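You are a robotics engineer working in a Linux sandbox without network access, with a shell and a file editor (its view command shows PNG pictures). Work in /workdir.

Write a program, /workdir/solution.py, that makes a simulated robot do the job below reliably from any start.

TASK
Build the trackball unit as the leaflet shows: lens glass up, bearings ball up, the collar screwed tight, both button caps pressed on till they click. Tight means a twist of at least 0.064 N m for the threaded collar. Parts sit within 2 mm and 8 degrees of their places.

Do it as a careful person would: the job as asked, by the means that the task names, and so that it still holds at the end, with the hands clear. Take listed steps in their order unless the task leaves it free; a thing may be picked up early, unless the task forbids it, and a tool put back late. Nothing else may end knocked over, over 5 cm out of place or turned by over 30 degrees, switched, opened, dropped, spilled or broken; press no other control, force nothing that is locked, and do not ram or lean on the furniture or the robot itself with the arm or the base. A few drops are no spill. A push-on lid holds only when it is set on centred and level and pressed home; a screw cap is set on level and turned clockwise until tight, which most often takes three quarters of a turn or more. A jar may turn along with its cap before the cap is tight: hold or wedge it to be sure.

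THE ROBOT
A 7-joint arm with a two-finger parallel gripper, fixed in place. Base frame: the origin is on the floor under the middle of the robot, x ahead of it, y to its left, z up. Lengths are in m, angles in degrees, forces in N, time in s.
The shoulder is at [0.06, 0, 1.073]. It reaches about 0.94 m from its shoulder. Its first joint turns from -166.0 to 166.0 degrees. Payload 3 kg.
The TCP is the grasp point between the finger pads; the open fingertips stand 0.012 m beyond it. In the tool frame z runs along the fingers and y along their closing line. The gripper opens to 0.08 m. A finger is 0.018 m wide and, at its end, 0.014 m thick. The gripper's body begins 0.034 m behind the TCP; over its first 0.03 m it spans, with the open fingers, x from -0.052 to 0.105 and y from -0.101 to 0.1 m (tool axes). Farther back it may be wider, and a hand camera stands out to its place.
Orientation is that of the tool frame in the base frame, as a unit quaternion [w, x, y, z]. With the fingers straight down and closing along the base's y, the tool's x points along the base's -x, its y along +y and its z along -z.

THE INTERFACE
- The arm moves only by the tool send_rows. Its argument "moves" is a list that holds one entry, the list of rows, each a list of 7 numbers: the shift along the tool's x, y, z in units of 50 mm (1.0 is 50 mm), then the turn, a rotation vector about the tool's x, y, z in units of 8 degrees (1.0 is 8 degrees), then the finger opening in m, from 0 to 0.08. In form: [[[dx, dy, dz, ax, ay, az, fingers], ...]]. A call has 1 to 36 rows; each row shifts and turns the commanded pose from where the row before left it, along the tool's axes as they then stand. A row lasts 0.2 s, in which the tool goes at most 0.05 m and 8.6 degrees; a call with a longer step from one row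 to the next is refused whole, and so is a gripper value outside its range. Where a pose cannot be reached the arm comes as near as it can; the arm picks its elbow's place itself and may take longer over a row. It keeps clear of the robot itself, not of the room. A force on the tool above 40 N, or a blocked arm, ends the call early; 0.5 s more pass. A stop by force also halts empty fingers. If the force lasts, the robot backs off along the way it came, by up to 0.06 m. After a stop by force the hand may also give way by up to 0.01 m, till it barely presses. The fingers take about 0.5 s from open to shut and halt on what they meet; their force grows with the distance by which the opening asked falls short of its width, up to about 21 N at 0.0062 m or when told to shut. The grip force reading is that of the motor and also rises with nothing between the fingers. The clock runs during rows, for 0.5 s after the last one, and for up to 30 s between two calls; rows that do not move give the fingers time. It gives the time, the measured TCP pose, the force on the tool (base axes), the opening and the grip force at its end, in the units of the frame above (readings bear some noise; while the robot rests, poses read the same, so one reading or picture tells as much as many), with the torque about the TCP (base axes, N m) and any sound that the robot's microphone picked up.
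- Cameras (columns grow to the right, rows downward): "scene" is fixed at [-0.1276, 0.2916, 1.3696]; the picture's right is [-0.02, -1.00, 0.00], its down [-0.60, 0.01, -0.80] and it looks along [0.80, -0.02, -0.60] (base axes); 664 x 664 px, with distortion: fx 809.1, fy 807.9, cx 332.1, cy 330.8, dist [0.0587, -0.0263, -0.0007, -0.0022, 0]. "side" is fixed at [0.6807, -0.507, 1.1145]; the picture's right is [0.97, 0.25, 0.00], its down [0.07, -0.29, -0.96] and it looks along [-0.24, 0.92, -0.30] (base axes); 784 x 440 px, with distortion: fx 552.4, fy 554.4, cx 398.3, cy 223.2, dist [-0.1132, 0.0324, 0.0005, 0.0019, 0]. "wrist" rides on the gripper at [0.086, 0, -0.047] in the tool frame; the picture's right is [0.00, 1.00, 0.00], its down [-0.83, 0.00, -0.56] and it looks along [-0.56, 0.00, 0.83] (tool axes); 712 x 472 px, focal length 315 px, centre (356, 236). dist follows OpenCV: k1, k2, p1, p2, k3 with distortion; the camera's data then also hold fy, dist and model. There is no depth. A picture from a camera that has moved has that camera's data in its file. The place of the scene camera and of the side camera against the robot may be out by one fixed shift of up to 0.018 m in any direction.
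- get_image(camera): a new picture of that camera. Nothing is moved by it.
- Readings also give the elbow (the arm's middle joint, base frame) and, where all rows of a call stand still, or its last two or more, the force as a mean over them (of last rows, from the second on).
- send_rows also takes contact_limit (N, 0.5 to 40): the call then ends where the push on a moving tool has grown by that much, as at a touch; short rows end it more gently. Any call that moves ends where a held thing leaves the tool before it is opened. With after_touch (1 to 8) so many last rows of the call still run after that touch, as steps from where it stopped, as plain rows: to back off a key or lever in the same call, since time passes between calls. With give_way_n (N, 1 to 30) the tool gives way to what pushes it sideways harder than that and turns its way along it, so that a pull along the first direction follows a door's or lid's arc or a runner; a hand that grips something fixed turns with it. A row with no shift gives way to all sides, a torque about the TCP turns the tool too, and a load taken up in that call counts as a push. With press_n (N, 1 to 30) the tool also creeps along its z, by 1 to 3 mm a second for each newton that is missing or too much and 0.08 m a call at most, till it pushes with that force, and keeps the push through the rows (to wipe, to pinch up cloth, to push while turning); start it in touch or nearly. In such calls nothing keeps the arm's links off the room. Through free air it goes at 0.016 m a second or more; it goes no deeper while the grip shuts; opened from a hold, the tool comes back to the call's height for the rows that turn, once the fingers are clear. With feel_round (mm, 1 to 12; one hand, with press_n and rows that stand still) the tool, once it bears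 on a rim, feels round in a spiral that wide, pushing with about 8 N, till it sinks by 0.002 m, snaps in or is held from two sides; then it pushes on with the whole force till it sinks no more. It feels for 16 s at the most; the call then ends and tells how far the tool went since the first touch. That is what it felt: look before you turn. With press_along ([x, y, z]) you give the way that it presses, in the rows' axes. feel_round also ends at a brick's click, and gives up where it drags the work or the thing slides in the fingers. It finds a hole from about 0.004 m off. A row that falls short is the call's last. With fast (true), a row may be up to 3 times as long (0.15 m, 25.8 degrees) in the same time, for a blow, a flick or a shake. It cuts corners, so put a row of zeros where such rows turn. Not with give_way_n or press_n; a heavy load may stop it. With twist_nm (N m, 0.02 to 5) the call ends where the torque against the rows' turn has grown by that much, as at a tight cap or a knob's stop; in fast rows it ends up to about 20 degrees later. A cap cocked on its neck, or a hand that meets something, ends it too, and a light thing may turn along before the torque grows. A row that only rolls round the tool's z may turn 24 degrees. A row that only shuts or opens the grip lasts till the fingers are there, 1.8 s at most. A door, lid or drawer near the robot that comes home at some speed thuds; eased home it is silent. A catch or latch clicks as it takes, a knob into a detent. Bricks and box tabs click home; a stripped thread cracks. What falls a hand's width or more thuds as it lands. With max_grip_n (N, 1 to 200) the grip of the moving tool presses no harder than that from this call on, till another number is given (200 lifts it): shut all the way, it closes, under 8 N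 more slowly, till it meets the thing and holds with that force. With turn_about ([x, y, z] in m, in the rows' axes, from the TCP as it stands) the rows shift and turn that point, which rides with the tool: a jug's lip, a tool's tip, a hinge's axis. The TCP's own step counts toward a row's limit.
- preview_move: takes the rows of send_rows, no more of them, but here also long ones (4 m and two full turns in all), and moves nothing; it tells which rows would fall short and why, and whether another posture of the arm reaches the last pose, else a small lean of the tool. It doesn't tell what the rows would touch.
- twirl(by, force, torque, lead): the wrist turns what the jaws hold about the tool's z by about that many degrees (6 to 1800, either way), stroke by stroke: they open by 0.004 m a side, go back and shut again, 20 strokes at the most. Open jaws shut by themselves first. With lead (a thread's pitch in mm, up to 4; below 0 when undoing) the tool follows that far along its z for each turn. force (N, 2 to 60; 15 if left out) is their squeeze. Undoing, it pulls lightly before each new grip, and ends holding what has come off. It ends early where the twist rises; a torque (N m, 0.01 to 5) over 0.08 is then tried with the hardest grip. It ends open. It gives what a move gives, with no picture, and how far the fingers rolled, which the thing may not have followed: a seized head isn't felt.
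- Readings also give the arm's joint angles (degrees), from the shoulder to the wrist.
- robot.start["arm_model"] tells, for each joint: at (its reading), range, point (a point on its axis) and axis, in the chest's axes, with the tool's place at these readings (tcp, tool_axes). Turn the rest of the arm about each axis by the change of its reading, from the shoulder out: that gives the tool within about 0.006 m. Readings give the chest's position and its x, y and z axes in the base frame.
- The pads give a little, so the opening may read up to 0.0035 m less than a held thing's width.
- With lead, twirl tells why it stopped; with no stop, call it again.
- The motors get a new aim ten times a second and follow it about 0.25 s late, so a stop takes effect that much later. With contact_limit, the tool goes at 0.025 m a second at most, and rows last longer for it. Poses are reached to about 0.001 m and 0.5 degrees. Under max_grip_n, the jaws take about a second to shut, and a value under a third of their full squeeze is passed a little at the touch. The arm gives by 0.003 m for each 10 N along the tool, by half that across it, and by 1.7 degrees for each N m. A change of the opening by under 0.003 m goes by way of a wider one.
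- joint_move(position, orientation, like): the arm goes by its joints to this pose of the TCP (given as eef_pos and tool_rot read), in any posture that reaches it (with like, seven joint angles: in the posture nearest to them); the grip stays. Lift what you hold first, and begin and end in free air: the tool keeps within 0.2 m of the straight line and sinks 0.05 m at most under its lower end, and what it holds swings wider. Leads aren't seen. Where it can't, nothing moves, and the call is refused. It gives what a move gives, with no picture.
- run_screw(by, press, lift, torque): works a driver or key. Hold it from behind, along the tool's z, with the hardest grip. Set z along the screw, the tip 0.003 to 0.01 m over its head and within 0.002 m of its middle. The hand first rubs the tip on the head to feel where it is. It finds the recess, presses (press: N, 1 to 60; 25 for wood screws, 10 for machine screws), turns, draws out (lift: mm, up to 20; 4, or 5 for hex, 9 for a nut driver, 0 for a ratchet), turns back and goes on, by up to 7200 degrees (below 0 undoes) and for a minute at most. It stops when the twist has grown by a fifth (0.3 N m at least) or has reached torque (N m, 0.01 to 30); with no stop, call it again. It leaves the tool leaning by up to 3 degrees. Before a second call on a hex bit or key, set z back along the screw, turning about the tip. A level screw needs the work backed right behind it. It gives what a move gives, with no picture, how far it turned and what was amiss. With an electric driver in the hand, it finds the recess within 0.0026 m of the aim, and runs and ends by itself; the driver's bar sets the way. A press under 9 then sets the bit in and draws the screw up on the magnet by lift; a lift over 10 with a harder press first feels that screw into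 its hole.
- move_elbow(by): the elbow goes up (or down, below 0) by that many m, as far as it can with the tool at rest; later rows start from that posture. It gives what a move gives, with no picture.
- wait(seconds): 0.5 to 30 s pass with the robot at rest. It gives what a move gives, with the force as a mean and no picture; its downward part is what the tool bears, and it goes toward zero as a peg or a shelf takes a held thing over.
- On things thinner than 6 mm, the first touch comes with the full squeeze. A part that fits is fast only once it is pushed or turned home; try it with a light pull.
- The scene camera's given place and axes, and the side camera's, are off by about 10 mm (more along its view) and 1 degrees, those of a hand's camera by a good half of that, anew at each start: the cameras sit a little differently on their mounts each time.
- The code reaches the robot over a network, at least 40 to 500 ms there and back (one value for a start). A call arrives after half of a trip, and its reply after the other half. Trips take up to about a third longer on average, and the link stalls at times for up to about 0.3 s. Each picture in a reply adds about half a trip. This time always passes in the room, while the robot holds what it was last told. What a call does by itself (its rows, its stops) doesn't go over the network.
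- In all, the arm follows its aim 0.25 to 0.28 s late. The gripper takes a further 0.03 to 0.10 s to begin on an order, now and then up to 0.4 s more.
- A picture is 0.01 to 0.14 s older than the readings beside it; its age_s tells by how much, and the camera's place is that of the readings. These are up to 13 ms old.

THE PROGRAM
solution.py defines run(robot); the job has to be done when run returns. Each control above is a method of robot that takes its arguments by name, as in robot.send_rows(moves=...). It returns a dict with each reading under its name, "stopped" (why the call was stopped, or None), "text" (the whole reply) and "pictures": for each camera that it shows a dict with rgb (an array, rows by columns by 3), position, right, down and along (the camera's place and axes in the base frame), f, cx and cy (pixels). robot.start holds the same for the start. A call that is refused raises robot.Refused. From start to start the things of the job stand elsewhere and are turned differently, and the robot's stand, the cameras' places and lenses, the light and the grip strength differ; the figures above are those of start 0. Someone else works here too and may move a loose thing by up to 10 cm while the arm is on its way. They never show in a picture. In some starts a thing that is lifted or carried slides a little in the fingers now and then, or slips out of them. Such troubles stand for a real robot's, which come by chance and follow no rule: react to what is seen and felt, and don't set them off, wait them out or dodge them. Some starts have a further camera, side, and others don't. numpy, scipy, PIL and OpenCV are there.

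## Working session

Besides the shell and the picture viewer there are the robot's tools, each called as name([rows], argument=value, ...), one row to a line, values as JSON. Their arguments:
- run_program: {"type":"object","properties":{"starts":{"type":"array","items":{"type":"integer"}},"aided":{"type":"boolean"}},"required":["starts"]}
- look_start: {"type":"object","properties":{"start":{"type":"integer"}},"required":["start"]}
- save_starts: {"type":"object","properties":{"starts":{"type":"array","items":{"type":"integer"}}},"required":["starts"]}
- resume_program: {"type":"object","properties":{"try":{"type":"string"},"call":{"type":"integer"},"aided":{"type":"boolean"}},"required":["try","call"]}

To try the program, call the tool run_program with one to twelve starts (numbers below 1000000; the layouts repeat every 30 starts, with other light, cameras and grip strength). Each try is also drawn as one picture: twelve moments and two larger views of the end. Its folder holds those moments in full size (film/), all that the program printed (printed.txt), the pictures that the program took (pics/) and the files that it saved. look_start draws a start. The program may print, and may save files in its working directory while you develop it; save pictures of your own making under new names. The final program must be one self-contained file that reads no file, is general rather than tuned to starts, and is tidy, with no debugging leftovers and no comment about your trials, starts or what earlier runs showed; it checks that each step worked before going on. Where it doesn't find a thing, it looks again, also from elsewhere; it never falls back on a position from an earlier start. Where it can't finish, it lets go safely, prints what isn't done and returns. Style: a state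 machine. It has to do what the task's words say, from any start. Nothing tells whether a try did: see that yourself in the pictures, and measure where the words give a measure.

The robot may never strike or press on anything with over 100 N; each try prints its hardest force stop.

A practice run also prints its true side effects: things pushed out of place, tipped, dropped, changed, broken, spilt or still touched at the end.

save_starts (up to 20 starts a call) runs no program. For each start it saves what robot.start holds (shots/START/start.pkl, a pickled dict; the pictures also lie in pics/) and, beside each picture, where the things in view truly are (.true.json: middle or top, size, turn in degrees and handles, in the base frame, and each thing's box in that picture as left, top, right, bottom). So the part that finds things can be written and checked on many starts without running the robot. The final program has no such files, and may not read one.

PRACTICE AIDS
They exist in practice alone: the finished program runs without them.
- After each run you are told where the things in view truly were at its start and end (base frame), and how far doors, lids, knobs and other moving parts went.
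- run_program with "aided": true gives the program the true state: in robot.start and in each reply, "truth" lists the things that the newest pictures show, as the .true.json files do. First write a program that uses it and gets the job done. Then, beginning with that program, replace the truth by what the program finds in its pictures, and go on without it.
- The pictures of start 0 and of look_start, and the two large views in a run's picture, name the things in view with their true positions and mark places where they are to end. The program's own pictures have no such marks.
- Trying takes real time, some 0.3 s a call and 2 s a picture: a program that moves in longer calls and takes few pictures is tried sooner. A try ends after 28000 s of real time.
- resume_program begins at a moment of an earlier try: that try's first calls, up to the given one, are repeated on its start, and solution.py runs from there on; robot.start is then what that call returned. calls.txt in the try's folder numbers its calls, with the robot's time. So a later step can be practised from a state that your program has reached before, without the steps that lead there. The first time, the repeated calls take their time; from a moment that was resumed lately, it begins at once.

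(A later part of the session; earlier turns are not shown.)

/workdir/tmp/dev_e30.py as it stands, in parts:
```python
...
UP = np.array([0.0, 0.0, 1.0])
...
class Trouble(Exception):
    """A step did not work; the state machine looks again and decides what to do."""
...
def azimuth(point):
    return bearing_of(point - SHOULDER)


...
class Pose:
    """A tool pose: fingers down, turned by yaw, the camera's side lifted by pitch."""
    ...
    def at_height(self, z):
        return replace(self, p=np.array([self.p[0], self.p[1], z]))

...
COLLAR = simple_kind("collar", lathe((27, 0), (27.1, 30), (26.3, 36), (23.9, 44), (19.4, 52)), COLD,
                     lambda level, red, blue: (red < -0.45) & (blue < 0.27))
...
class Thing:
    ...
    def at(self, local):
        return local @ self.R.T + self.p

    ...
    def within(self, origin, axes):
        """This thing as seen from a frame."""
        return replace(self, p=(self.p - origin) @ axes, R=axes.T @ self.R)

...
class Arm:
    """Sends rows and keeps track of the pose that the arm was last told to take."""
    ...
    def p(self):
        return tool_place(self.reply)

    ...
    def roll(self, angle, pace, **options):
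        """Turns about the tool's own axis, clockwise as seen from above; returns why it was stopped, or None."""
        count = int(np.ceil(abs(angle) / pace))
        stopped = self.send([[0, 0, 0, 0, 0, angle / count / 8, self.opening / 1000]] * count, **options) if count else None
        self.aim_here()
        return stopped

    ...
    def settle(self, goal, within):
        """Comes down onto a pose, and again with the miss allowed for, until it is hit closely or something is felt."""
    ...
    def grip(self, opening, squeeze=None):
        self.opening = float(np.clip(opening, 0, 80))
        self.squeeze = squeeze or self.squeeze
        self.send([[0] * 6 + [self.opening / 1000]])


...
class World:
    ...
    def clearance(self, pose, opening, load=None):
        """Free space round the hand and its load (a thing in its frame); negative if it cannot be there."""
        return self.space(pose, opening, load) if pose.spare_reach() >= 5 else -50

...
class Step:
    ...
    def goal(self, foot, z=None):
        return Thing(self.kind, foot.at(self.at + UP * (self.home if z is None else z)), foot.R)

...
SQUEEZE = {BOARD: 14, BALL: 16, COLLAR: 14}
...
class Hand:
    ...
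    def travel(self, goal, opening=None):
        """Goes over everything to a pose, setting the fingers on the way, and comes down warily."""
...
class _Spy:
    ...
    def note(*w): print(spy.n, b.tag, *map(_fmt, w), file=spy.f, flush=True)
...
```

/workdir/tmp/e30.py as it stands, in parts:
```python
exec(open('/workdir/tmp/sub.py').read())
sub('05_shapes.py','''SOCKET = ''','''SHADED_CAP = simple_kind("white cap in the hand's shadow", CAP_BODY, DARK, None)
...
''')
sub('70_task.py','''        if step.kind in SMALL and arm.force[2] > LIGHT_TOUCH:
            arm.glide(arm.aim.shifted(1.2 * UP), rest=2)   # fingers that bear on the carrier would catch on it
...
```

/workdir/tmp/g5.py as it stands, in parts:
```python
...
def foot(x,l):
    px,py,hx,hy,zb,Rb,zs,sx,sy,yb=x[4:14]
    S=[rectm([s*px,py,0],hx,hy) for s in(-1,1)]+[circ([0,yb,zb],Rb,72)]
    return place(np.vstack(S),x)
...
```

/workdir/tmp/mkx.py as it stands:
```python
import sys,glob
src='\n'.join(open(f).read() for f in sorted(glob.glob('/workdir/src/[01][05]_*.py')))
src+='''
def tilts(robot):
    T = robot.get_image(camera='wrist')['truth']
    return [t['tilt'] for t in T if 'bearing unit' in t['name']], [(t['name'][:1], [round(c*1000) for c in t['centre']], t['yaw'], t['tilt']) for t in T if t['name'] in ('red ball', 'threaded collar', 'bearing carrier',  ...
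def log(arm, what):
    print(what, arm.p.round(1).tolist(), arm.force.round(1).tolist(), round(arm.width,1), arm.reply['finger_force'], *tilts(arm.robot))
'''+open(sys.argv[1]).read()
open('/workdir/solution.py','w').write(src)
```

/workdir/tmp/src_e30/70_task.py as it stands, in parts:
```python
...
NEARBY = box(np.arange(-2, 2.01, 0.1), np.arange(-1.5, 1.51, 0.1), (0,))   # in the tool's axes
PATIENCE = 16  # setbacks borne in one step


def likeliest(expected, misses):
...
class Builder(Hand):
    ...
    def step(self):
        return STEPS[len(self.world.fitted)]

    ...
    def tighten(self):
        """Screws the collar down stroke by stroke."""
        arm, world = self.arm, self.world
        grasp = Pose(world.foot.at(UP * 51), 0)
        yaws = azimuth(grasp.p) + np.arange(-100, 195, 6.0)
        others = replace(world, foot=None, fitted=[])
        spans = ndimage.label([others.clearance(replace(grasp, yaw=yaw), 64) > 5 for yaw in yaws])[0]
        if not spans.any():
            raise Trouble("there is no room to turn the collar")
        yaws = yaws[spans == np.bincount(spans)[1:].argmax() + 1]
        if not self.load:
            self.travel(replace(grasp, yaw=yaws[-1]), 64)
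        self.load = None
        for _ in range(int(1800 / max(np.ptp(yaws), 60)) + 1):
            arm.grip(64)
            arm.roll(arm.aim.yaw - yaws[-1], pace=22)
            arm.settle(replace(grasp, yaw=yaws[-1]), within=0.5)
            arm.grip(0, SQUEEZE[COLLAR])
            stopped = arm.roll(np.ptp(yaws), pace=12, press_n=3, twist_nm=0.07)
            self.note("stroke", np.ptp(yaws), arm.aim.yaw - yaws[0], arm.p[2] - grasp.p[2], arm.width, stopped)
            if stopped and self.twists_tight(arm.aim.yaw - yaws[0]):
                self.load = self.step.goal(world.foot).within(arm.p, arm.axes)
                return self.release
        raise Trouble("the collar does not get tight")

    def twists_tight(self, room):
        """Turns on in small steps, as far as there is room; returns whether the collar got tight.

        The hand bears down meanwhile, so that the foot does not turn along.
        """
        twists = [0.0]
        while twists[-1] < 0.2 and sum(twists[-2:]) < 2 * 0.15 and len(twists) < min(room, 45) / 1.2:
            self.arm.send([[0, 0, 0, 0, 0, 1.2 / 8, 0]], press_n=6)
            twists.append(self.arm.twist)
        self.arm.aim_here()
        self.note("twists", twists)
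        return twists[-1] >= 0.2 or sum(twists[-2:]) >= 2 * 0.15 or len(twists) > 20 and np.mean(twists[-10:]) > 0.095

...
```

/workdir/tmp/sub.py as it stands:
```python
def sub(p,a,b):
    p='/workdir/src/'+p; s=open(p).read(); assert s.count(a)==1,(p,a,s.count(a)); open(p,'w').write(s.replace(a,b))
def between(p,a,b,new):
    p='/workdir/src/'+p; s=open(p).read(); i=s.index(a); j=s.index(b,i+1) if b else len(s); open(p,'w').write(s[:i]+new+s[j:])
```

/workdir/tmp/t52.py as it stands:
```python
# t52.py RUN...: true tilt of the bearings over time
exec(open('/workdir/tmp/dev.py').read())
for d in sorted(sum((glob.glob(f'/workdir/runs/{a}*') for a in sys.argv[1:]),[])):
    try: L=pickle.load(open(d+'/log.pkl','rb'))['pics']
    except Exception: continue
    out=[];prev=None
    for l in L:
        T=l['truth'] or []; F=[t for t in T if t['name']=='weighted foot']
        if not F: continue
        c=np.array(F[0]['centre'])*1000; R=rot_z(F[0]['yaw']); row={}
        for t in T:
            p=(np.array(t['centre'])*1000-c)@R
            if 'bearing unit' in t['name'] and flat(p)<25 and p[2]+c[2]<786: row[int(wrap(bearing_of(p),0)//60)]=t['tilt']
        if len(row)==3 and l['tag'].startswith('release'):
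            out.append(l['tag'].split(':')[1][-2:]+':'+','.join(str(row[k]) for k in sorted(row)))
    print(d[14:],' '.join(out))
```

resume_program(try="runs/043_start149", call=267, aided=true)

```text
start 149: the program ran to its end; ended at 577 s after 46 calls; force stops 0; side effects: none; picture: runs/049_start149/film.png
truly, at the start (base frame, m): weighted foot middle [0.428, 0.433, 0.757], turned 137.0 degrees; blue sensor board middle [0.374, 0.702, 0.755], turned -28.0 degrees; bearing carrier middle [0.628, 0.27, 0.747], turned -40.0 degrees; lens barrel middle [0.51, 0.558, 0.747], turned -97.0 degrees; ball bearing unit middle [0.498, 0.496, 0.748], turned 12.0 degrees; ball bearing unit middle [0.477, 0.539, 0.748], turned 147.0 degrees; ball bearing unit middle [0.397, 0.653, 0.752], turned 90.0 degrees; red ball middle [0.434, 0.769, 0.757], turned -148.0 degrees; threaded collar middle [0.597, 0.392, 0.766], turned -117.0 degrees; button cap middle [0.681, 0.335, 0.746], turned -94.0 degrees; button cap middle [0.761, 0.264, 0.746], turned 30.0 degrees
truly, at the end (base frame, m): weighted foot middle [0.428, 0.434, 0.757], turned 139.0 degrees; red ball middle [0.427, 0.434, 0.802], turned 107.0 degrees; threaded collar middle [0.428, 0.434, 0.785], turned -82.0 degrees; button cap middle [0.681, 0.335, 0.746], turned -94.0 degrees; button cap middle [0.761, 0.264, 0.746], turned 30.0 degrees; small parts tray middle [0.38, 0.654, 0.746], turned -48.0 degrees; leaflet middle [0.692, 0.675, 0.873], turned -44.0 degrees
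0, 0), ('r', [423, 431, 802], 108.0, 1), ('t', [423, 431, 785], -83.0, 0)]
shut [425.8, 432.8, 789.9] [-5.1, -1.0, 1.3] 53.8 12.1 [] [('w', [426, 432, 758], 139.0, 0), ('r', [425, 432, 801], 108.0, 0), ('t', [426, 432, 785], -84.0, 0)]
turned [425.4, 432.6, 790.1] [-5.7, -4.5, 3.6] 53.8 11.8 [] [('w', [426, 432, 758], 139.0, 0), ('r', [425, 432, 801], 108.0, 0), ('t', [426, 432, 785], -55.0, 0)]
open [424.8, 432.4, 790.0] [-0.6, -0.8, 0.4] 64.5 1.4 [] [('w', [421, 428, 757], 140.0, 0), ('r', [421, 428, 802], 108.0, 2), ('t', [421, 428, 785], -54.0, 0)]
shut [426.9, 433.0, 790.5] [-3.5, -1.9, 0.7] 53.8 12.2 [] [('w', [428, 432, 757], 141.0, 0), ('r', [427, 432, 802], 109.0, 2), ('t', [428, 432, 785], -54.0, 0)]
turned [428.0, 432.2, 789.9] [-2.5, -3.5, 2.9] 53.8 12.2 [] [('w', [428, 431, 757], 142.0, 0), ('r', [427, 431, 802], 110.0, 2), ('t', [428, 431, 785], -104.0, 0)]
open [428.1, 432.3, 789.9] [-0.1, -0.2, -0.0] 63.7 0.1 [] [('w', [428, 431, 757], 142.0, 0), ('r', [427, 431, 802], 110.0, 2), ('t', [428, 431, 785], -104.0, 0)]
shut [428.2, 432.6, 789.9] [-0.0, -0.1, -0.1] 53.9 12.2 [] [('w', [428, 431, 757], 142.0, 0), ('r', [427, 431, 802], 110.0, 2), ('t', [428, 431, 785], -104.0, 0)]
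turned [427.6, 432.6, 790.1] [-1.4, 0.0, 4.9] 53.9 12.5 [] [('w', [428, 431, 757], 142.0, 0), ('r', [427, 431, 802], 110.0, 2), ('t', [428, 431, 785], -74.0, 0)]
open [427.6, 432.6, 790.1] [0.1, -0.1, -0.0] 63.9 0.1 [] [('w', [428, 431, 757], 142.0, 0), ('r', [427, 431, 802], 110.0, 2), ('t', [428, 431, 785], -74.0, 0)]
shut [427.5, 432.5, 789.2] [-1.5, -1.4, 0.5] 53.9 12.0 [] [('w', [428, 432, 757], 142.0, 0), ('r', [427, 431, 802], 110.0, 2), ('t', [428, 432, 785], -72.0, 0)]
turned [426.7, 433.8, 788.9] [-2.0, 0.1, -0.4] 53.9 12.7 [] [('w', [428, 434, 757], 140.0, 0), ('r', [427, 433, 802], 108.0, 2), ('t', [428, 434, 785], -112.0, 0)]
open [428.0, 433.3, 789.1] [-0.4, 0.2, 0.0] 64.0 0.0 [] [('w', [428, 434, 757], 139.0, 0), ('r', [427, 434, 802], 107.0, 2), ('t', [428, 434, 785], -112.0, 0)]
shut [427.4, 433.5, 791.0] [-0.2, -0.1, 0.0] 53.7 12.3 [] [('w', [428, 434, 757], 139.0, 0), ('r', [427, 434, 802], 107.0, 2), ('t', [428, 434, 785], -112.0, 0)]
turned [427.5, 433.5, 791.1] [-1.7, -1.2, 5.3] 53.7 12.3 [] [('w', [428, 434, 757], 139.0, 0), ('r', [427, 434, 802], 107.0, 2), ('t', [428, 434, 785], -82.0, 0)]
open [427.6, 433.4, 791.1] [-0.2, 0.1, 0.2] 64.0 0.0 [] [('w', [428, 434, 757], 139.0, 0), ('r', [427, 434, 802], 107.0, 2), ('t', [428, 434, 785], -82.0, 0)]
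```

```bash
cd /workdir && head -8 runs/049_start149/printed.txt | cut -c1-200
```

```text
back [427.4, 433.2, 790.2] [-2.2, 0.4, 2.1] 53.6 12.4 [] [('w', [428, 433, 757], 137.0, 0), ('r', [428, 433, 802], 105.0, 2), ('t', [428, 433, 786], -35.0, 0)]
open [427.4, 433.2, 789.3] [-0.2, 0.2, 0.8] 63.5 0.0 [] [('w', [427, 432, 757], 137.0, 0), ('r', [428, 432, 801], 106.0, 2), ('t', [427, 432, 786], -35.0, 0)]
shut [426.8, 432.2, 790.2] [-1.9, -2.0, 1.4] 53.9 12.3 [] [('w', [427, 432, 757], 137.0, 0), ('r', [428, 432, 801], 106.0, 2), ('t', [427, 432, 786], -35.0, 0)]
turned [427.2, 432.5, 789.9] [-0.9, -2.3, 2.8] 53.9 12.6 [] [('w', [427, 432, 757], 137.0, 0), ('r', [428, 432, 801], 106.0, 2), ('t', [427, 432, 785], -85.0, 0)]
open [427.1, 432.4, 789.8] [0.2, 0.1, 0.4] 63.8 0.2 [] [('w', [423, 431, 757], 139.0, 0), ('r', [423, 431, 802], 108.0, 1), ('t', [423, 431, 785], -83.0, 0)]
shut [425.8, 432.8, 789.9] [-5.1, -1.0, 1.3] 53.8 12.1 [] [('w', [426, 432, 758], 139.0, 0), ('r', [425, 432, 801], 108.0, 0), ('t', [426, 432, 785], -84.0, 0)]
turned [425.4, 432.6, 790.1] [-5.7, -4.5, 3.6] 53.8 11.8 [] [('w', [426, 432, 758], 139.0, 0), ('r', [425, 432, 801], 108.0, 0), ('t', [426, 432, 785], -55.0, 0)]
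open [424.8, 432.4, 790.0] [-0.6, -0.8, 0.4] 64.5 1.4 [] [('w', [421, 428, 757], 140.0, 0), ('r', [421, 428, 802], 108.0, 2), ('t', [421, 428, 785], -54.0, 0)]
```

```bash
cd /workdir && cat > tmp/y1.py <<'E'
def state(robot):
    T = {t['name']: t for t in robot.get_image(camera='wrist')['truth']}
    f, b, c = T['weighted foot'], T['red ball'], T['threaded collar']
    return np.array([*np.array(f['centre'][:2]) * 1000, f['yaw'], b['yaw'], b['tilt'], b['centre'][2] * 1000, c['yaw']])
def run(robot):
    arm = Arm(robot); arm.opening = 0; arm.squeeze = 14; out = open('exp.log', 'w'); rng = np.random.default_rng(0)
    arm.grip(66); s = state(robot); yaw0 = arm.aim.yaw
    for k in range(110):
        z = rng.uniform(787.5, 797.5); sense = 1 if k % 2 == 0 else -1
        arm.settle(Pose(np.array([s[0], s[1], z]), yaw0 + 40 + 20 * sense + rng.uniform(-12, 12)), within=0.7)
        arm.grip(0); z = arm.p[2]; w = arm.width
        arm.roll(sense * 36, 12, press_n=3); a = state(robot)
        arm.grip(66); ff = arm.reply['finger_force']; s = state(robot)
        print(k, sense, round(z, 1), w, ff, *(s - a).round(1), s[5], s[6], file=out, flush=True)
E
python3 tmp/mkx.py tmp/y1.py
```

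```text
(no output)
```

resume_program(try="runs/043_start149", call=267, aided=true)

```text
start 149: the program ran to its end; ended at 1417 s after 797 calls; force stops 0; side effects: none; picture: runs/050_start149/film.png
truly, at the start (base frame, m): weighted foot middle [0.428, 0.433, 0.757], turned 137.0 degrees; blue sensor board middle [0.374, 0.702, 0.755], turned -28.0 degrees; bearing carrier middle [0.628, 0.27, 0.747], turned -40.0 degrees; lens barrel middle [0.51, 0.558, 0.747], turned -97.0 degrees; ball bearing unit middle [0.498, 0.496, 0.748], turned 12.0 degrees; ball bearing unit middle [0.477, 0.539, 0.748], turned 147.0 degrees; ball bearing unit middle [0.397, 0.653, 0.752], turned 90.0 degrees; red ball middle [0.434, 0.769, 0.757], turned -148.0 degrees; threaded collar middle [0.597, 0.392, 0.766], turned -117.0 degrees; button cap middle [0.681, 0.335, 0.746], turned -94.0 degrees; button cap middle [0.761, 0.264, 0.746], turned 30.0 degrees
truly, at the end (base frame, m): weighted foot middle [0.428, 0.42, 0.757], turned 135.0 degrees; red ball middle [0.428, 0.42, 0.801], turned 106.0 degrees; threaded collar middle [0.428, 0.42, 0.785], turned -58.0 degrees; button cap middle [0.681, 0.335, 0.746], turned -94.0 degrees; button cap middle [0.761, 0.264, 0.746], turned 30.0 degrees; small parts tray middle [0.38, 0.654, 0.746], turned -48.0 degrees; leaflet middle [0.692, 0.675, 0.873], turned -44.0 degrees
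```

```bash
cd /workdir; python3 - <<'E'
import numpy as np
A=np.loadtxt('/workdir/runs/050_start149/exp.log'); A=A[np.argsort(A[:,2])]
for z in np.arange(787,799,0.5):
    B=A[(A[:,2]>=z)&(A[:,2]<z+.5)]
    if len(B): print(z,len(B),'w',B[:,3].mean().round(1),' '.join(f"{np.hypot(b[5],b[6]):.0f}/{abs(b[8]-b[7])+abs(b[9]):.0f}" for b in B))
E
```

```text
787.0 1 w 53.5 0/0
787.5 4 w 53.5 0/0 0/0 0/0 0/0
788.0 5 w 53.4 0/0 0/0 0/0 0/0 0/0
788.5 3 w 53.6 0/0 0/0 0/0
789.0 4 w 53.6 0/0 0/0 0/0 0/0
789.5 8 w 53.4 0/0 0/0 0/0 0/0 0/0 0/0 6/2 0/0
790.0 5 w 53.3 0/0 0/0 0/0 4/10 3/6
790.5 4 w 53.6 0/0 0/0 0/0 0/0
791.0 5 w 53.4 0/0 0/0 0/0 0/0 0/0
791.5 5 w 53.5 0/0 0/0 0/0 0/0 0/0
792.0 4 w 53.5 0/0 0/0 0/0 0/0
792.5 6 w 53.4 0/0 0/0 0/0 0/0 0/0 0/0
793.0 8 w 53.4 0/0 0/0 0/0 0/0 0/0 0/0 0/0 0/0
793.5 5 w 53.2 0/0 0/0 0/0 0/0 0/0
794.0 6 w 53.4 0/0 0/0 0/0 0/0 0/0 0/0
794.5 4 w 53.6 0/0 0/0 0/0 0/0
795.0 9 w 53.4 0/0 0/0 0/0 0/0 0/0 0/0 0/0 0/0 0/0
795.5 6 w 53.4 0/0 0/0 0/0 0/0 0/0 0/0
796.0 6 w 53.4 0/0 0/0 0/0 0/0 0/0 0/0
796.5 3 w 53.7 0/0 0/0 0/0
```

```bash
cd /workdir && cat > tmp/e31.py <<'E'
exec(open('/workdir/tmp/sub.py').read())
sub('70_task.py','''        grasp = Pose(world.foot.at(UP * 51), 0)
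        yaws = azimuth(grasp.p) + np.arange(-100, 195, 6.0)
''','''        # The pads follow the collar down, clear of the edge of its knurl, on which they would catch.
        first, grasp = (Pose(world.foot.at(UP * (z + 35)), 0) for z in (self.step.release, self.step.home))
        yaws = azimuth(grasp.p) + np.arange(-100, 195, 6.0)
''')
between('70_task.py','''        # The pads follow the collar down''','''    def twists_tight''','''        highest, lowest = (world.foot.at(UP * (z + 35)) for z in (self.step.release, self.step.home))
        yaws = azimuth(lowest) + np.arange(-100, 195, 6.0)
        others = replace(world, foot=None, fitted=[])
        spans = ndimage.label([others.clearance(Pose(lowest, yaw), 64) > 5 for yaw in yaws])[0]
        if not spans.any():
            raise Trouble("there is no room to turn the collar")
        end, start = yaws[spans == np.bincount(spans)[1:].argmax() + 1][[0, -1]]
        if not self.load:
            self.travel(Pose(highest, start), 64)
        self.load = None
        for turned in np.arange(0, 1900, max(start - end, 60)):
            # The pads follow the collar down, clear of the edge of its knurl, on which they would catch.
            grasp = Pose(highest, start).at_height(max(highest[2] - THREAD_PITCH * turned / 360, lowest[2]))
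            arm.grip(64)
            arm.roll(arm.aim.yaw - start, pace=22)
            arm.settle(grasp, within=0.5)
            arm.grip(0, SQUEEZE[COLLAR])
            self.note("grip", arm.p[2] - world.table)
            stopped = arm.roll(start - end, pace=12, press_n=3, twist_nm=0.07)
            self.note("stroke", start - end, arm.aim.yaw - end, arm.p[2] - grasp.p[2], arm.width, stopped)
            if stopped and self.twists_tight(arm.aim.yaw - end):
                self.load = self.step.goal(world.foot).within(arm.p, arm.axes)
                return self.release
        raise Trouble("the collar does not get tight")

''')
sub('70_task.py','''PATIENCE = 16  # setbacks borne in one step
''','''PATIENCE = 16   # setbacks borne in one step
THREAD_PITCH = 1.5
''')
E
python3 tmp/e31.py && python3 mk.py && sed -n '/def tighten/,/def twists_tight/p' src/70_task.py
```

```text
113042
    def tighten(self):
        """Screws the collar down stroke by stroke."""
        arm, world = self.arm, self.world
        highest, lowest = (world.foot.at(UP * (z + 35)) for z in (self.step.release, self.step.home))
        yaws = azimuth(lowest) + np.arange(-100, 195, 6.0)
        others = replace(world, foot=None, fitted=[])
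        spans = ndimage.label([others.clearance(Pose(lowest, yaw), 64) > 5 for yaw in yaws])[0]
        if not spans.any():
            raise Trouble("there is no room to turn the collar")
        end, start = yaws[spans == np.bincount(spans)[1:].argmax() + 1][[0, -1]]
        if not self.load:
            self.travel(Pose(highest, start), 64)
        self.load = None
        for turned in np.arange(0, 1900, max(start - end, 60)):
            # The pads follow the collar down, clear of the edge of its knurl, on which they would catch.
            grasp = Pose(highest, start).at_height(max(highest[2] - THREAD_PITCH * turned / 360, lowest[2]))
            arm.grip(64)
            arm.roll(arm.aim.yaw - start, pace=22)
            arm.settle(grasp, within=0.5)
            arm.grip(0, SQUEEZE[COLLAR])
            self.note("grip", arm.p[2] - world.table)
            stopped = arm.roll(start - end, pace=12, press_n=3, twist_nm=0.07)
            self.note("stroke", start - end, arm.aim.yaw - end, arm.p[2] - grasp.p[2], arm.width, stopped)
            if stopped and self.twists_tight(arm.aim.yaw - end):
                self.load = self.step.goal(world.foot).within(arm.p, arm.axes)
                return self.release
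        raise Trouble("the collar does not get tight")

    def twists_tight(self, room):
```

run_program(starts=[179,161,162,163,164,165,166,167,168,169,170,171], aided=true)

```text
start 179: the program ran to its end; ended at 1008 s after 459 calls; force stops 0; side effects: none; picture: runs/051_start179/film.png
truly, at the start (base frame, m): weighted foot middle [0.428, 0.433, 0.757], turned 137.0 degrees; blue sensor board middle [0.374, 0.702, 0.755], turned -28.0 degrees; bearing carrier middle [0.628, 0.27, 0.747], turned -40.0 degrees; lens barrel middle [0.51, 0.558, 0.747], turned -97.0 degrees; ball bearing unit middle [0.498, 0.496, 0.748], turned 12.0 degrees; ball bearing unit middle [0.477, 0.539, 0.748], turned 147.0 degrees; ball bearing unit middle [0.397, 0.653, 0.752], turned 90.0 degrees; red ball middle [0.434, 0.769, 0.757], turned -148.0 degrees; threaded collar middle [0.597, 0.392, 0.766], turned -117.0 degrees; button cap middle [0.681, 0.335, 0.746], turned -94.0 degrees; button cap middle [0.761, 0.264, 0.746], turned 30.0 degrees
truly, at the end (base frame, m): weighted foot middle [0.428, 0.433, 0.757], turned 137.0 degrees; blue sensor board middle [0.428, 0.433, 0.766], turned 136.0 degrees; bearing carrier middle [0.428, 0.433, 0.772], turned 136.0 degrees; lens barrel middle [0.428, 0.433, 0.775], turned -101.0 degrees; ball bearing unit middle [0.419, 0.424, 0.782], turned -10.0 degrees; ball bearing unit middle [0.441, 0.43, 0.782], turned 125.0 degrees; ball bearing unit middle [0.424, 0.446, 0.782], turned 92.0 degrees; red ball middle [0.428, 0.433, 0.801], turned 165.0 degrees; threaded collar middle [0.428, 0.433, 0.782], turned -122.0 degrees; button cap middle [0.462, 0.401, 0.763], turned -44.0 degrees; button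 cap middle [0.394, 0.466, 0.763], turned -43.0 degrees; small parts tray middle [0.38, 0.654, 0.746], turned -48.0 degrees; leaflet middle [0.692, 0.675, 0.873], turned -44.0 degrees
insert: the board is askew in the fingers
pick: the orange cap is not where it was
The trackball unit is built.

start 161: the program ran to its end; ended at 619 s after 336 calls; force stops 0; side effects: none; picture: runs/051_start161/film.png
truly, at the start (base frame, m): weighted foot middle [0.518, 0.523, 0.757], turned -98.0 degrees; blue sensor board middle [0.353, 0.689, 0.755], turned -27.0 degrees; bearing carrier middle [0.693, 0.368, 0.747], turned 59.0 degrees; lens barrel middle [0.458, 0.633, 0.751], turned 122.0 degrees; ball bearing unit middle [0.482, 0.67, 0.748], turned -110.0 degrees; ball bearing unit middle [0.637, 0.404, 0.748], turned -73.0 degrees; ball bearing unit middle [0.258, 0.531, 0.748], turned -58.0 degrees; red ball middle [0.388, 0.469, 0.757], turned -112.0 degrees; threaded collar middle [0.655, 0.278, 0.766], turned -126.0 degrees; button cap middle [0.614, 0.148, 0.746], turned 56.0 degrees; button cap middle [0.384, 0.382, 0.746], turned -2.0 degrees
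truly, at the end (base frame, m): weighted foot middle [0.517, 0.523, 0.757], turned -99.0 degrees; blue sensor board middle [0.517, 0.523, 0.766], turned -100.0 degrees; bearing carrier middle [0.517, 0.523, 0.772], turned -98.0 degrees; lens barrel middle [0.517, 0.523, 0.775], turned 123.0 degrees; ball bearing unit middle [0.53, 0.521, 0.782], turned 12.0 degrees; ball bearing unit middle [0.512, 0.535, 0.782], turned -92.0 degrees; ball bearing unit middle [0.509, 0.512, 0.782], turned -55.0 degrees; red ball middle [0.517, 0.523, 0.802], turned -111.0 degrees; threaded collar middle [0.517, 0.523, 0.782], turned -125.0 degrees; button cap middle [0.524, 0.57, 0.763], turned 81.0 degrees; button cap middle [0.51, 0.477, 0.763], turned 81.0 degrees; leaflet middle [0.674, 0.646, 0.873], turned -45.0 degrees; small parts tray middle [0.36, 0.641, 0.746], turned -47.0 degrees
The trackball unit is built.

start 162: the program ran to its end; ended at 700 s after 352 calls; force stops 0; side effects: none; picture: runs/051_start162/film.png
truly, at the start (base frame, m): weighted foot middle [0.638, 0.488, 0.757], turned 108.0 degrees; blue sensor board middle [0.408, 0.711, 0.755], turned -25.0 degrees; bearing carrier middle [0.768, 0.211, 0.747], turned -37.0 degrees; lens barrel middle [0.332, 0.506, 0.747], turned 104.0 degrees; ball bearing unit middle [0.458, 0.376, 0.748], turned -5.0 degrees; ball bearing unit middle [0.54, 0.456, 0.748], turned -131.0 degrees; ball bearing unit middle [0.47, 0.633, 0.752], turned 93.0 degrees; red ball middle [0.537, 0.315, 0.757], turned 164.0 degrees; threaded collar middle [0.691, 0.263, 0.766], turned 1.0 degrees; button cap middle [0.766, 0.387, 0.746], turned -15.0 degrees; button cap middle [0.56, 0.406, 0.746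], turned 6.0 degrees
truly, at the end (base frame, m): weighted foot middle [0.627, 0.479, 0.757], turned 108.0 degrees; blue sensor board middle [0.628, 0.479, 0.766], turned 107.0 degrees; bearing carrier middle [0.627, 0.479, 0.772], turned 107.0 degrees; lens barrel middle [0.627, 0.479, 0.775], turned 101.0 degrees; ball bearing unit middle [0.637, 0.47, 0.782], turned -8.0 degrees; ball bearing unit middle [0.615, 0.474, 0.782], turned -131.0 degrees; ball bearing unit middle [0.63, 0.492, 0.782], turned 91.0 degrees; red ball middle [0.628, 0.479, 0.802], turned 161.0 degrees; threaded collar middle [0.627, 0.479, 0.782], turned -1.0 degrees; button cap middle [0.642, 0.434, 0.763], turned -72.0 degrees; button cap middle [0.613, 0.524, 0.763], turned -72.0 degrees; leaflet middle [0.745, 0.646, 0.873], turned -45.0 degrees; small parts tray middle [0.416, 0.663, 0.746], turned -45.0 degrees
The trackball unit is built.

start 163: the program ran to its end; ended at 789 s after 381 calls; force stops 0; side effects: none; picture: runs/051_start163/film.png
truly, at the start (base frame, m): weighted foot middle [0.335, 0.53, 0.757], turned -44.0 degrees; blue sensor board middle [0.444, 0.66, 0.755], turned -28.0 degrees; bearing carrier middle [0.526, 0.398, 0.747], turned -109.0 degrees; lens barrel middle [0.571, 0.535, 0.747], turned -22.0 degrees; ball bearing unit middle [0.494, 0.728, 0.748], turned 6.0 degrees; ball bearing unit middle [0.333, 0.653, 0.748], turned 57.0 degrees; ball bearing unit middle [0.547, 0.488, 0.748], turned 78.0 degrees; red ball middle [0.627, 0.408, 0.757], turned -100.0 degrees; threaded collar middle [0.742, 0.161, 0.766], turned -4.0 degrees; button cap middle [0.602, 0.554, 0.746], turned 48.0 degrees; button cap middle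 [0.726, 0.409, 0.746], turned -95.0 degrees; small parts tray middle [0.45, 0.612, 0.746], turned -48.0 degrees
truly, at the end (base frame, m): weighted foot middle [0.335, 0.53, 0.757], turned -43.0 degrees; blue sensor board middle [0.336, 0.53, 0.766], turned -43.0 degrees; bearing carrier middle [0.335, 0.53, 0.772], turned -43.0 degrees; lens barrel middle [0.336, 0.53, 0.775], turned -20.0 degrees; ball bearing unit middle [0.339, 0.517, 0.782], turned -40.0 degrees; ball bearing unit middle [0.322, 0.533, 0.782], turned 77.0 degrees; ball bearing unit middle [0.345, 0.539, 0.782], turned 76.0 degrees; red ball middle [0.335, 0.53, 0.802], turned -98.0 degrees; threaded collar middle [0.335, 0.53, 0.782], turned -2.0 degrees; button cap middle [0.301, 0.562, 0.763], turned 137.0 degrees; button cap middle [0.37, 0.498, 0.763], turned -43.0 degrees; small parts tray middle [0.45, 0.612, 0.746], turned -48.0 degrees; leaflet middle [0.745, 0.646, 0.873], turned -45.0 degrees
pick: the carrier is not where it was
The trackball unit is built.

start 164: the program ran to its end; ended at 723 s after 381 calls; force stops 0; side effects: none; picture: runs/051_start164/film.png
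truly, at the start (base frame, m): weighted foot middle [0.842, -0.176, 0.757], turned 167.0 degrees; blue sensor board middle [0.842, 0.134, 0.755], turned -60.0 degrees; bearing carrier middle [0.7, -0.095, 0.747], turned 77.0 degrees; lens barrel middle [0.635, -0.113, 0.747], turned -149.0 degrees; ball bearing unit middle [0.669, -0.22, 0.748], turned -20.0 degrees; ball bearing unit middle [0.765, -0.059, 0.748], turned 64.0 degrees; ball bearing unit middle [0.876, -0.094, 0.748], turned 4.0 degrees; red ball middle [0.679, -0.005, 0.757], turned 12.0 degrees; threaded collar middle [0.725, -0.263, 0.766], turned 11.0 degrees; button cap middle [0.825, -0.329, 0.746], turned -110.0 degrees; button cap middle [0.828, -0.058, 0.746], turned -64.0 degrees
truly, at the end (base frame, m): weighted foot middle [0.787, -0.167, 0.757], turned 152.0 degrees; blue sensor board middle [0.786, -0.167, 0.766], turned 152.0 degrees; bearing carrier middle [0.786, -0.167, 0.772], turned 152.0 degrees; lens barrel middle [0.786, -0.167, 0.775], turned -150.0 degrees; ball bearing unit middle [0.8, -0.167, 0.782], turned -8.0 degrees; ball bearing unit middle [0.78, -0.179, 0.782], turned 70.0 degrees; ball bearing unit middle [0.779, -0.156, 0.782], turned -40.0 degrees; red ball middle [0.786, -0.167, 0.802], turned 9.0 degrees; threaded collar middle [0.787, -0.167, 0.782], turned -2.0 degrees; button cap middle [0.828, -0.19, 0.763], turned -29.0 degrees; button cap middle [0.745, -0.145, 0.763], turned -29.0 degrees; leaflet middle [1.029, -0.129, 0.873], turned -90.0 degrees; small parts tray middle [0.822, 0.089, 0.746], turned -80.0 degrees
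The trackball unit is built.

start 165: the program ran to its end; ended at 836 s after 382 calls; force stops 0; side effects: none; picture: runs/051_start165/film.png
truly, at the start (base frame, m): weighted foot middle [0.575, 0.423, 0.757], turned 123.0 degrees; blue sensor board middle [0.455, 0.66, 0.755], turned -27.0 degrees; bearing carrier middle [0.6, 0.219, 0.747], turned 125.0 degrees; lens barrel middle [0.531, 0.288, 0.747], turned -12.0 degrees; ball bearing unit middle [0.644, 0.275, 0.748], turned 40.0 degrees; ball bearing unit middle [0.687, 0.433, 0.748], turned -75.0 degrees; ball bearing unit middle [0.538, 0.526, 0.745], turned -136.0 degrees; red ball middle [0.497, 0.356, 0.757], turned -174.0 degrees; threaded collar middle [0.736, 0.257, 0.766], turned -149.0 degrees; button cap middle [0.773, 0.193, 0.746], turned 85.0 degrees; button cap middle [0.701, 0.369, 0.746], turned 26.0 degrees
truly, at the end (base frame, m): weighted foot middle [0.575, 0.423, 0.757], turned 123.0 degrees; blue sensor board middle [0.575, 0.423, 0.766], turned 122.0 degrees; bearing carrier middle [0.575, 0.423, 0.772], turned 122.0 degrees; lens barrel middle [0.575, 0.423, 0.775], turned -11.0 degrees; ball bearing unit middle [0.564, 0.416, 0.782], turned 84.0 degrees; ball bearing unit middle [0.587, 0.416, 0.782], turned -90.0 degrees; ball bearing unit middle [0.574, 0.436, 0.782], turned -102.0 degrees; red ball middle [0.575, 0.423, 0.802], turned -170.0 degrees; threaded collar middle [0.575, 0.423, 0.782], turned -145.0 degrees; button cap middle [0.6, 0.383, 0.763], turned 123.0 degrees; button cap middle [0.549, 0.462, 0.763], turned -57.0 degrees; leaflet middle [0.792, 0.586, 0.873], turned -46.0 degrees; small parts tray middle [0.462, 0.612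, 0.746], turned -47.0 degrees
pick: the bearing is not where it was
The trackball unit is built.

start 166: the program ran to its end; ended at 682 s after 370 calls; force stops 0; side effects: none; picture: runs/051_start166/film.png
truly, at the start (base frame, m): weighted foot middle [0.568, 0.519, 0.757], turned -148.0 degrees; blue sensor board middle [0.351, 0.723, 0.755], turned -22.0 degrees; bearing carrier middle [0.823, 0.421, 0.747], turned -90.0 degrees; lens barrel middle [0.302, 0.594, 0.747], turned -153.0 degrees; ball bearing unit middle [0.446, 0.469, 0.748], turned 123.0 degrees; ball bearing unit middle [0.548, 0.361, 0.748], turned -137.0 degrees; ball bearing unit middle [0.464, 0.588, 0.748], turned -173.0 degrees; red ball middle [0.323, 0.816, 0.757], turned -114.0 degrees; threaded collar middle [0.578, 0.313, 0.766], turned -125.0 degrees; button cap middle [0.714, 0.311, 0.746], turned -164.0 degrees; button cap middle [0.386, 0.452, 0.746], turned 62.0 degrees
truly, at the end (base frame, m): weighted foot middle [0.567, 0.52, 0.757], turned -148.0 degrees; blue sensor board middle [0.567, 0.52, 0.766], turned -148.0 degrees; bearing carrier middle [0.567, 0.519, 0.772], turned -148.0 degrees; lens barrel middle [0.567, 0.519, 0.775], turned -155.0 degrees; ball bearing unit middle [0.573, 0.531, 0.782], turned 121.0 degrees; ball bearing unit middle [0.554, 0.519, 0.782], turned -74.0 degrees; ball bearing unit middle [0.574, 0.508, 0.782], turned -168.0 degrees; red ball middle [0.567, 0.519, 0.802], turned 139.0 degrees; threaded collar middle [0.567, 0.52, 0.782], turned -127.0 degrees; button cap middle [0.607, 0.545, 0.763], turned -147.0 degrees; button cap middle [0.527, 0.494, 0.763], turned 32.0 degrees; leaflet middle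 [0.647, 0.724, 0.873], turned -48.0 degrees; small parts tray middle [0.361, 0.675, 0.746], turned -42.0 degrees
pick: a pose is out of reach
The trackball unit is built.

start 167: the program ran to its end; ended at 609 s after 337 calls; force stops 0; side effects: none; picture: runs/051_start167/film.png
truly, at the start (base frame, m): weighted foot middle [0.621, 0.404, 0.757], turned 151.0 degrees; blue sensor board middle [0.358, 0.58, 0.755], turned -24.0 degrees; bearing carrier middle [0.473, 0.346, 0.747], turned -30.0 degrees; lens barrel middle [0.342, 0.412, 0.747], turned 104.0 degrees; ball bearing unit middle [0.44, 0.438, 0.748], turned -116.0 degrees; ball bearing unit middle [0.531, 0.385, 0.748], turned 67.0 degrees; ball bearing unit middle [0.524, 0.526, 0.748], turned -87.0 degrees; red ball middle [0.324, 0.505, 0.761], turned -33.0 degrees; threaded collar middle [0.739, 0.207, 0.766], turned -137.0 degrees; button cap middle [0.801, 0.301, 0.746], turned -99.0 degrees; button cap middle [0.75, 0.362, 0.746], turned -109.0 degrees
truly, at the end (base frame, m): weighted foot middle [0.621, 0.404, 0.757], turned 151.0 degrees; blue sensor board middle [0.62, 0.405, 0.766], turned 151.0 degrees; bearing carrier middle [0.62, 0.404, 0.772], turned 151.0 degrees; lens barrel middle [0.621, 0.404, 0.775], turned 94.0 degrees; ball bearing unit middle [0.613, 0.416, 0.782], turned -125.0 degrees; ball bearing unit middle [0.614, 0.393, 0.782], turned 70.0 degrees; ball bearing unit middle [0.634, 0.405, 0.782], turned -84.0 degrees; red ball middle [0.62, 0.404, 0.802], turned -33.0 degrees; threaded collar middle [0.621, 0.404, 0.782], turned -136.0 degrees; button cap middle [0.662, 0.381, 0.763], turned -30.0 degrees; button cap middle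 [0.58, 0.427, 0.763], turned 151.0 degrees; leaflet middle [0.745, 0.575, 0.873], turned -45.0 degrees; small parts tray middle [0.367, 0.532, 0.746], turned -44.0 degrees
The trackball unit is built.

start 168: the program ran to its end; ended at 773 s after 390 calls; force stops 0; side effects: none; picture: runs/051_start168/film.png
truly, at the start (base frame, m): weighted foot middle [0.605, 0.473, 0.757], turned -110.0 degrees; blue sensor board middle [0.387, 0.699, 0.755], turned -25.0 degrees; bearing carrier middle [0.842, 0.372, 0.747], turned -13.0 degrees; lens barrel middle [0.594, 0.592, 0.747], turned 64.0 degrees; ball bearing unit middle [0.323, 0.514, 0.748], turned -110.0 degrees; ball bearing unit middle [0.37, 0.799, 0.748], turned 147.0 degrees; ball bearing unit middle [0.431, 0.461, 0.748], turned 44.0 degrees; red ball middle [0.285, 0.741, 0.757], turned 150.0 degrees; threaded collar middle [0.626, 0.312, 0.766], turned 137.0 degrees; button cap middle [0.51, 0.381, 0.746], turned 76.0 degrees; button cap middle [0.685, 0.267, 0.746], turned -155.0 degrees; small parts tray middle [0.396, 0.651, 0.746], turned -45.0 degrees
truly, at the end (base frame, m): weighted foot middle [0.605, 0.473, 0.757], turned -111.0 degrees; blue sensor board middle [0.605, 0.473, 0.766], turned -110.0 degrees; bearing carrier middle [0.605, 0.472, 0.772], turned -110.0 degrees; lens barrel middle [0.605, 0.473, 0.775], turned 64.0 degrees; ball bearing unit middle [0.603, 0.486, 0.782], turned -111.0 degrees; ball bearing unit middle [0.595, 0.464, 0.782], turned 68.0 degrees; ball bearing unit middle [0.618, 0.468, 0.782], turned 40.0 degrees; red ball middle [0.605, 0.472, 0.802], turned 150.0 degrees; threaded collar middle [0.605, 0.473, 0.782],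 turned 146.0 degrees; button cap middle [0.622, 0.517, 0.763], turned 70.0 degrees; button cap middle [0.589, 0.429, 0.763], turned -111.0 degrees; leaflet middle [0.71, 0.681, 0.873], turned -45.0 degrees; small parts tray middle [0.396, 0.651, 0.746], turned -45.0 degrees
insert: stopped in row 12: the held thing left the tool; the commanded pose is now the measured one
The trackball unit is built.

start 169: the program ran to its end; ended at 593 s after 319 calls; force stops 0; side effects: none; picture: runs/051_start169/film.png
truly, at the start (base frame, m): weighted foot middle [0.599, 0.374, 0.757], turned 122.0 degrees; blue sensor board middle [0.294, 0.625, 0.755], turned -17.0 degrees; bearing carrier middle [0.545, 0.22, 0.747], turned 175.0 degrees; lens barrel middle [0.443, 0.502, 0.747], turned -29.0 degrees; ball bearing unit middle [0.392, 0.398, 0.748], turned -15.0 degrees; ball bearing unit middle [0.21, 0.653, 0.748], turned 166.0 degrees; ball bearing unit middle [0.31, 0.384, 0.748], turned 115.0 degrees; red ball middle [0.51, 0.491, 0.757], turned 175.0 degrees; threaded collar middle [0.682, 0.213, 0.766], turned 25.0 degrees; button cap middle [0.495, 0.358, 0.746], turned 74.0 degrees; button cap middle [0.444, 0.432, 0.746], turned 13.0 degrees; small parts tray middle [0.31, 0.579, 0.746], turned -37.0 degrees
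truly, at the end (base frame, m): weighted foot middle [0.599, 0.374, 0.757], turned 122.0 degrees; blue sensor board middle [0.599, 0.374, 0.766], turned 121.0 degrees; bearing carrier middle [0.599, 0.374, 0.772], turned 121.0 degrees; lens barrel middle [0.599, 0.374, 0.775], turned -30.0 degrees; ball bearing unit middle [0.587, 0.367, 0.782], turned -14.0 degrees; ball bearing unit middle [0.598, 0.387, 0.782], turned 168.0 degrees; ball bearing unit middle [0.611, 0.367, 0.782], turned 117.0 degrees; red ball middle [0.599, 0.374, 0.802], turned 178.0 degrees; threaded collar middle [0.599, 0.374, 0.782], turned 26.0 degrees; button cap middle [0.623, 0.334, 0.763], turned 122.0 degrees; button cap middle [0.574, 0.414, 0.763], turned -58.0 degrees; leaflet middle [0.639, 0.611, 0.873], turned -45.0 degrees; small parts tray middle [0.31, 0.579, 0.746], turned -37.0 degrees
The trackball unit is built.

start 170: the program ran to its end; ended at 1110 s after 454 calls; force stops 0; side effects: tb collar on the floor; picture: runs/051_start170/film.png
truly, at the start (base frame, m): weighted foot middle [0.661, 0.334, 0.757], turned 130.0 degrees; blue sensor board middle [0.402, 0.526, 0.755], turned -26.0 degrees; bearing carrier middle [0.814, 0.236, 0.747], turned 111.0 degrees; lens barrel middle [0.489, 0.365, 0.747], turned 55.0 degrees; ball bearing unit middle [0.597, 0.289, 0.748], turned -66.0 degrees; ball bearing unit middle [0.632, 0.244, 0.748], turned -106.0 degrees; ball bearing unit middle [0.568, 0.181, 0.748], turned -99.0 degrees; red ball middle [0.514, 0.319, 0.757], turned -83.0 degrees; threaded collar middle [0.693, 0.19, 0.766], turned -102.0 degrees; button cap middle [0.734, 0.391, 0.746], turned -98.0 degrees; button cap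 middle [0.798, 0.101, 0.746], turned -77.0 degrees; small parts tray middle [0.41, 0.478, 0.746], turned -46.0 degrees
truly, at the end (base frame, m): weighted foot middle [0.662, 0.334, 0.757], turned 129.0 degrees; blue sensor board middle [0.662, 0.335, 0.766], turned 128.0 degrees; bearing carrier middle [0.662, 0.334, 0.772], turned 129.0 degrees; lens barrel middle [0.662, 0.334, 0.775], turned 60.0 degrees; ball bearing unit middle [0.652, 0.326, 0.782], turned -44.0 degrees; ball bearing unit middle [0.674, 0.329, 0.782], turned -49.0 degrees; ball bearing unit middle [0.659, 0.347, 0.782], turned -130.0 degrees; red ball middle [0.662, 0.334, 0.802], turned -77.0 degrees; threaded collar middle [-1.004, -0.82, 0.027], turned 8.0 degrees; button cap middle [0.734, 0.391, 0.746], turned -98.0 degrees; button cap middle [0.798, 0.101, 0.746], turned -77.0 degrees; small parts tray middle [0.41, 0.478, 0.746], turned -46.0 degrees
insert: stopped in row 32: the held thing left the tool; the commanded pose is now the measured one
insert: stopped in row 10: the held thing left the tool; the commanded pose is now the measured one
search: the collar is not to be found
search: the collar is not to be found
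search: the collar is not to be found
Not fitted: collar, orange cap, white cap

start 171: the program ran to its end; ended at 842 s after 412 calls; force stops 0; side effects: none; picture: runs/051_start171/film.png
truly, at the start (base frame, m): weighted foot middle [0.543, 0.494, 0.757], turned 46.0 degrees; blue sensor board middle [0.406, 0.629, 0.755], turned -24.0 degrees; bearing carrier middle [0.542, 0.257, 0.747], turned 8.0 degrees; lens barrel middle [0.488, 0.415, 0.747], turned -25.0 degrees; ball bearing unit middle [0.321, 0.48, 0.748], turned -67.0 degrees; ball bearing unit middle [0.269, 0.691, 0.748], turned -47.0 degrees; ball bearing unit middle [0.31, 0.523, 0.748], turned 61.0 degrees; red ball middle [0.378, 0.418, 0.757], turned 36.0 degrees; threaded collar middle [0.445, 0.374, 0.766], turned -159.0 degrees; button cap middle [0.763, 0.174, 0.746], turned -126.0 degrees; button cap middle [0.638, 0.39, 0.746], turned -80.0 degrees; small parts tray middle [0.416, 0.582, 0.746], turned -44.0 degrees
truly, at the end (base frame, m): weighted foot middle [0.543, 0.495, 0.757], turned 46.0 degrees; blue sensor board middle [0.543, 0.495, 0.766], turned 46.0 degrees; bearing carrier middle [0.543, 0.495, 0.772], turned 46.0 degrees; lens barrel middle [0.543, 0.495, 0.775], turned -18.0 degrees; ball bearing unit middle [0.534, 0.504, 0.782], turned -73.0 degrees; ball bearing unit middle [0.556, 0.498, 0.782], turned -53.0 degrees; ball bearing unit middle [0.54, 0.482, 0.782], turned 59.0 degrees; red ball middle [0.543, 0.495, 0.802], turned -29.0 degrees; threaded collar middle [0.543, 0.495, 0.782], turned 177.0 degrees; button cap middle [0.51, 0.461, 0.763], turned -135.0 degrees; button cap middle [0.576, 0.528, 0.763], turned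 -134.0 degrees; small parts tray middle [0.416, 0.582, 0.746], turned -44.0 degrees; leaflet middle [0.652, 0.652, 0.873], turned -44.0 degrees
insert: stopped in row 8: the held thing left the tool; the commanded pose is now the measured one
insert: the collar is askew in the fingers
The trackball unit is built.
```

```bash
cd /workdir; python3 tmp/t52.py 051; python3 tmp/drops.py 051; grep -E "collar7" runs/051_start170/dev.log | grep -v refit | head -24 | cut -c1-190; grep -h " grip " runs/051*/dev.log | awk '{printf "%s ", $4}'
```

```text
051_start161 g5:0,0,0 l6:0,1,1 r7:0,0,0 p8:0,0,0 p9:0,0,0
051_start162 g5:0,0,0 l6:0,1,1 r7:0,1,0 p8:0,1,0 p9:0,1,0
051_start163 g5:0,0,0 l6:1,0,0 r7:0,0,0 p8:0,0,0 p9:0,0,0
051_start164 g5:0,0,0 l6:1,2,2 r7:0,1,1 p8:0,1,1 p9:0,1,1
051_start165 g5:0,0,0 l6:0,4,1 r7:0,3,1 p8:0,3,1 p9:0,3,1
051_start166 g5:0,0,0 l6:0,0,1 r7:0,0,0 p8:0,0,0 p9:0,0,0
051_start167 g5:0,0,0 l6:0,2,0 r7:0,1,0 p8:0,1,0 p9:0,1,0
051_start168 g5:0,0,0 l6:0,1,2 r7:0,1,2 p8:0,1,1 p9:0,1,1
051_start169 g5:0,0,0 l6:0,3,1 r7:0,2,1 p8:0,2,1 p9:0,2,1
051_start170 g5:0,0,0 l6:0,0,2
051_start171 g5:0,0,0 l6:1,1,0 r7:0,0,0 p8:0,0,0 p9:0,0,0
051_start179 g5:0,0,0 l6:1,5,3 r7:0,3,3 p8:0,3,3 p9:0,3,3
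051_start161 336 DONE
    white cap9 303+32 fpirxOK  
051_start162 352 DONE
    orange cap8 278+31 fpirxOK  
051_start163 381 DONE
    carrier1 52+63 fp!RxsxfpirOK  60 carrier is not where it was
    white cap9 349+31 fpirxOK  
051_start164 381 DONE
    white cap9 333+47 fpfpirxOK  
051_start165 382 DONE
    bearing3 111+42 fp!RxfpirOK  119 bearing is not where it was
    bearing5 178+73 fpfpfpirOK  
051_start166 370 DONE
    carrier1 49+49 fp!RaxfpirOK  61 a pose is out of reach
    white cap9 339+30 fpirxOK  
051_start167 337 DONE
051_start168 390 DONE
    orange cap8 319+41 fpi[slip]RxfpirOK  @331 [150, 135, 6] tilt 0 
    white cap9 360+29 fpirxOK  
051_start169 319 DONE
051_start170 454 FAILED
    board0 0+98 Wfpi[slip]RxfpxfpirOK  @39 [24, -19, 24] tilt 15 
    collar7 258+196 fpi[slip]Rxs!Rxs!Rxs!GIVEUP  @269 [-286, 1282, -713] tilt 90 343 collar is not to be found|400 collar is not to be found|452 collar is not to be found
051_start171 412 DONE
    collar7 206+155 ffpi[slip]Rxsxfpi!RaxfpitrOK  @225 [-171, -77, 26] tilt 0 267 collar is askew in fingers
    orange cap8 361+29 fpirxOK  
051_start179 459 DONE
    board0 0+148 Wfpi!RaxfpirOK  99 board is askew in fingers
    orange cap8 382+52 fp!RxsxfpirOK  390 orange cap is not where it was
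258 find_part:collar7 >> t=575.9 real=563 cpu=104
262 find_part:collar7 target [(np.float64(0.6914626914615568), np.float64(0.0))]
262 pick:collar7 >> t=584.2 real=569 cpu=105
268 pick:collar7  take [0.6, 0.02, 33.62] [-0.23, -0.04] -160.28 s 0.69 w 53.00
268 insert:collar7 >> t=597.8 real=577 cpu=105
269 insert:collar7 TROUBLE stopped in row 10: the held thing left the tool; the commanded pose is now the measured one
269 recover:collar7 >> t=600.5 real=579 cpu=106
271 examine_foot:collar7 >> t=602.4 real=580 cpu=106
277 examine_foot:collar7 foot [-0.04, 0.02, 0.0] -0.09 0.87
277 examine_foot:collar7 seen [0.54, -0.23, 5.82] 1.36 0.04 0.19
277 search:collar7 >> t=615.1 real=591 cpu=108
343 search:collar7 TROUBLE the collar is not to be found
343 recover:collar7 >> t=822.4 real=690 cpu=117
344 examine_foot:collar7 >> t=823.9 real=690 cpu=117
350 examine_foot:collar7 foot [0.14, -0.0, 0.0] -0.00 0.87
350 examine_foot:collar7 seen [0.09, 0.29, 5.47] 0.62 0.06 0.17
350 search:collar7 >> t=840.8 real=701 cpu=119
400 search:collar7 TROUBLE the collar is not to be found
400 recover:collar7 >> t=973.8 real=770 cpu=129
401 examine_foot:collar7 >> t=975.3 real=771 cpu=129
407 examine_foot:collar7 foot [-0.22, -0.09, 0.0] 0.03 0.87
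407 examine_foot:collar7 seen [-0.09, -0.01, 5.93] 0.31 0.05 0.16
407 search:collar7 >> t=992.5 real=780 cpu=131
452 search:collar7 TROUBLE the collar is not to be found
55.29 53.99 53.79 52.39 55.52 55.12 52.82 53.02 54.66 54.06 52.66 52.46 55.70 54.60 52.90 53.10 55.09 54.79 53.09 51.49 55.35 54.55 53.85 52.35 55.38 53.88 54.38 52.68 56.13 54.63 53.03 52.33 54.50 54.30 54.50 51.60 55.99 54.09 52.79 52.29 55.32 55.32 52.82 52.32 
```

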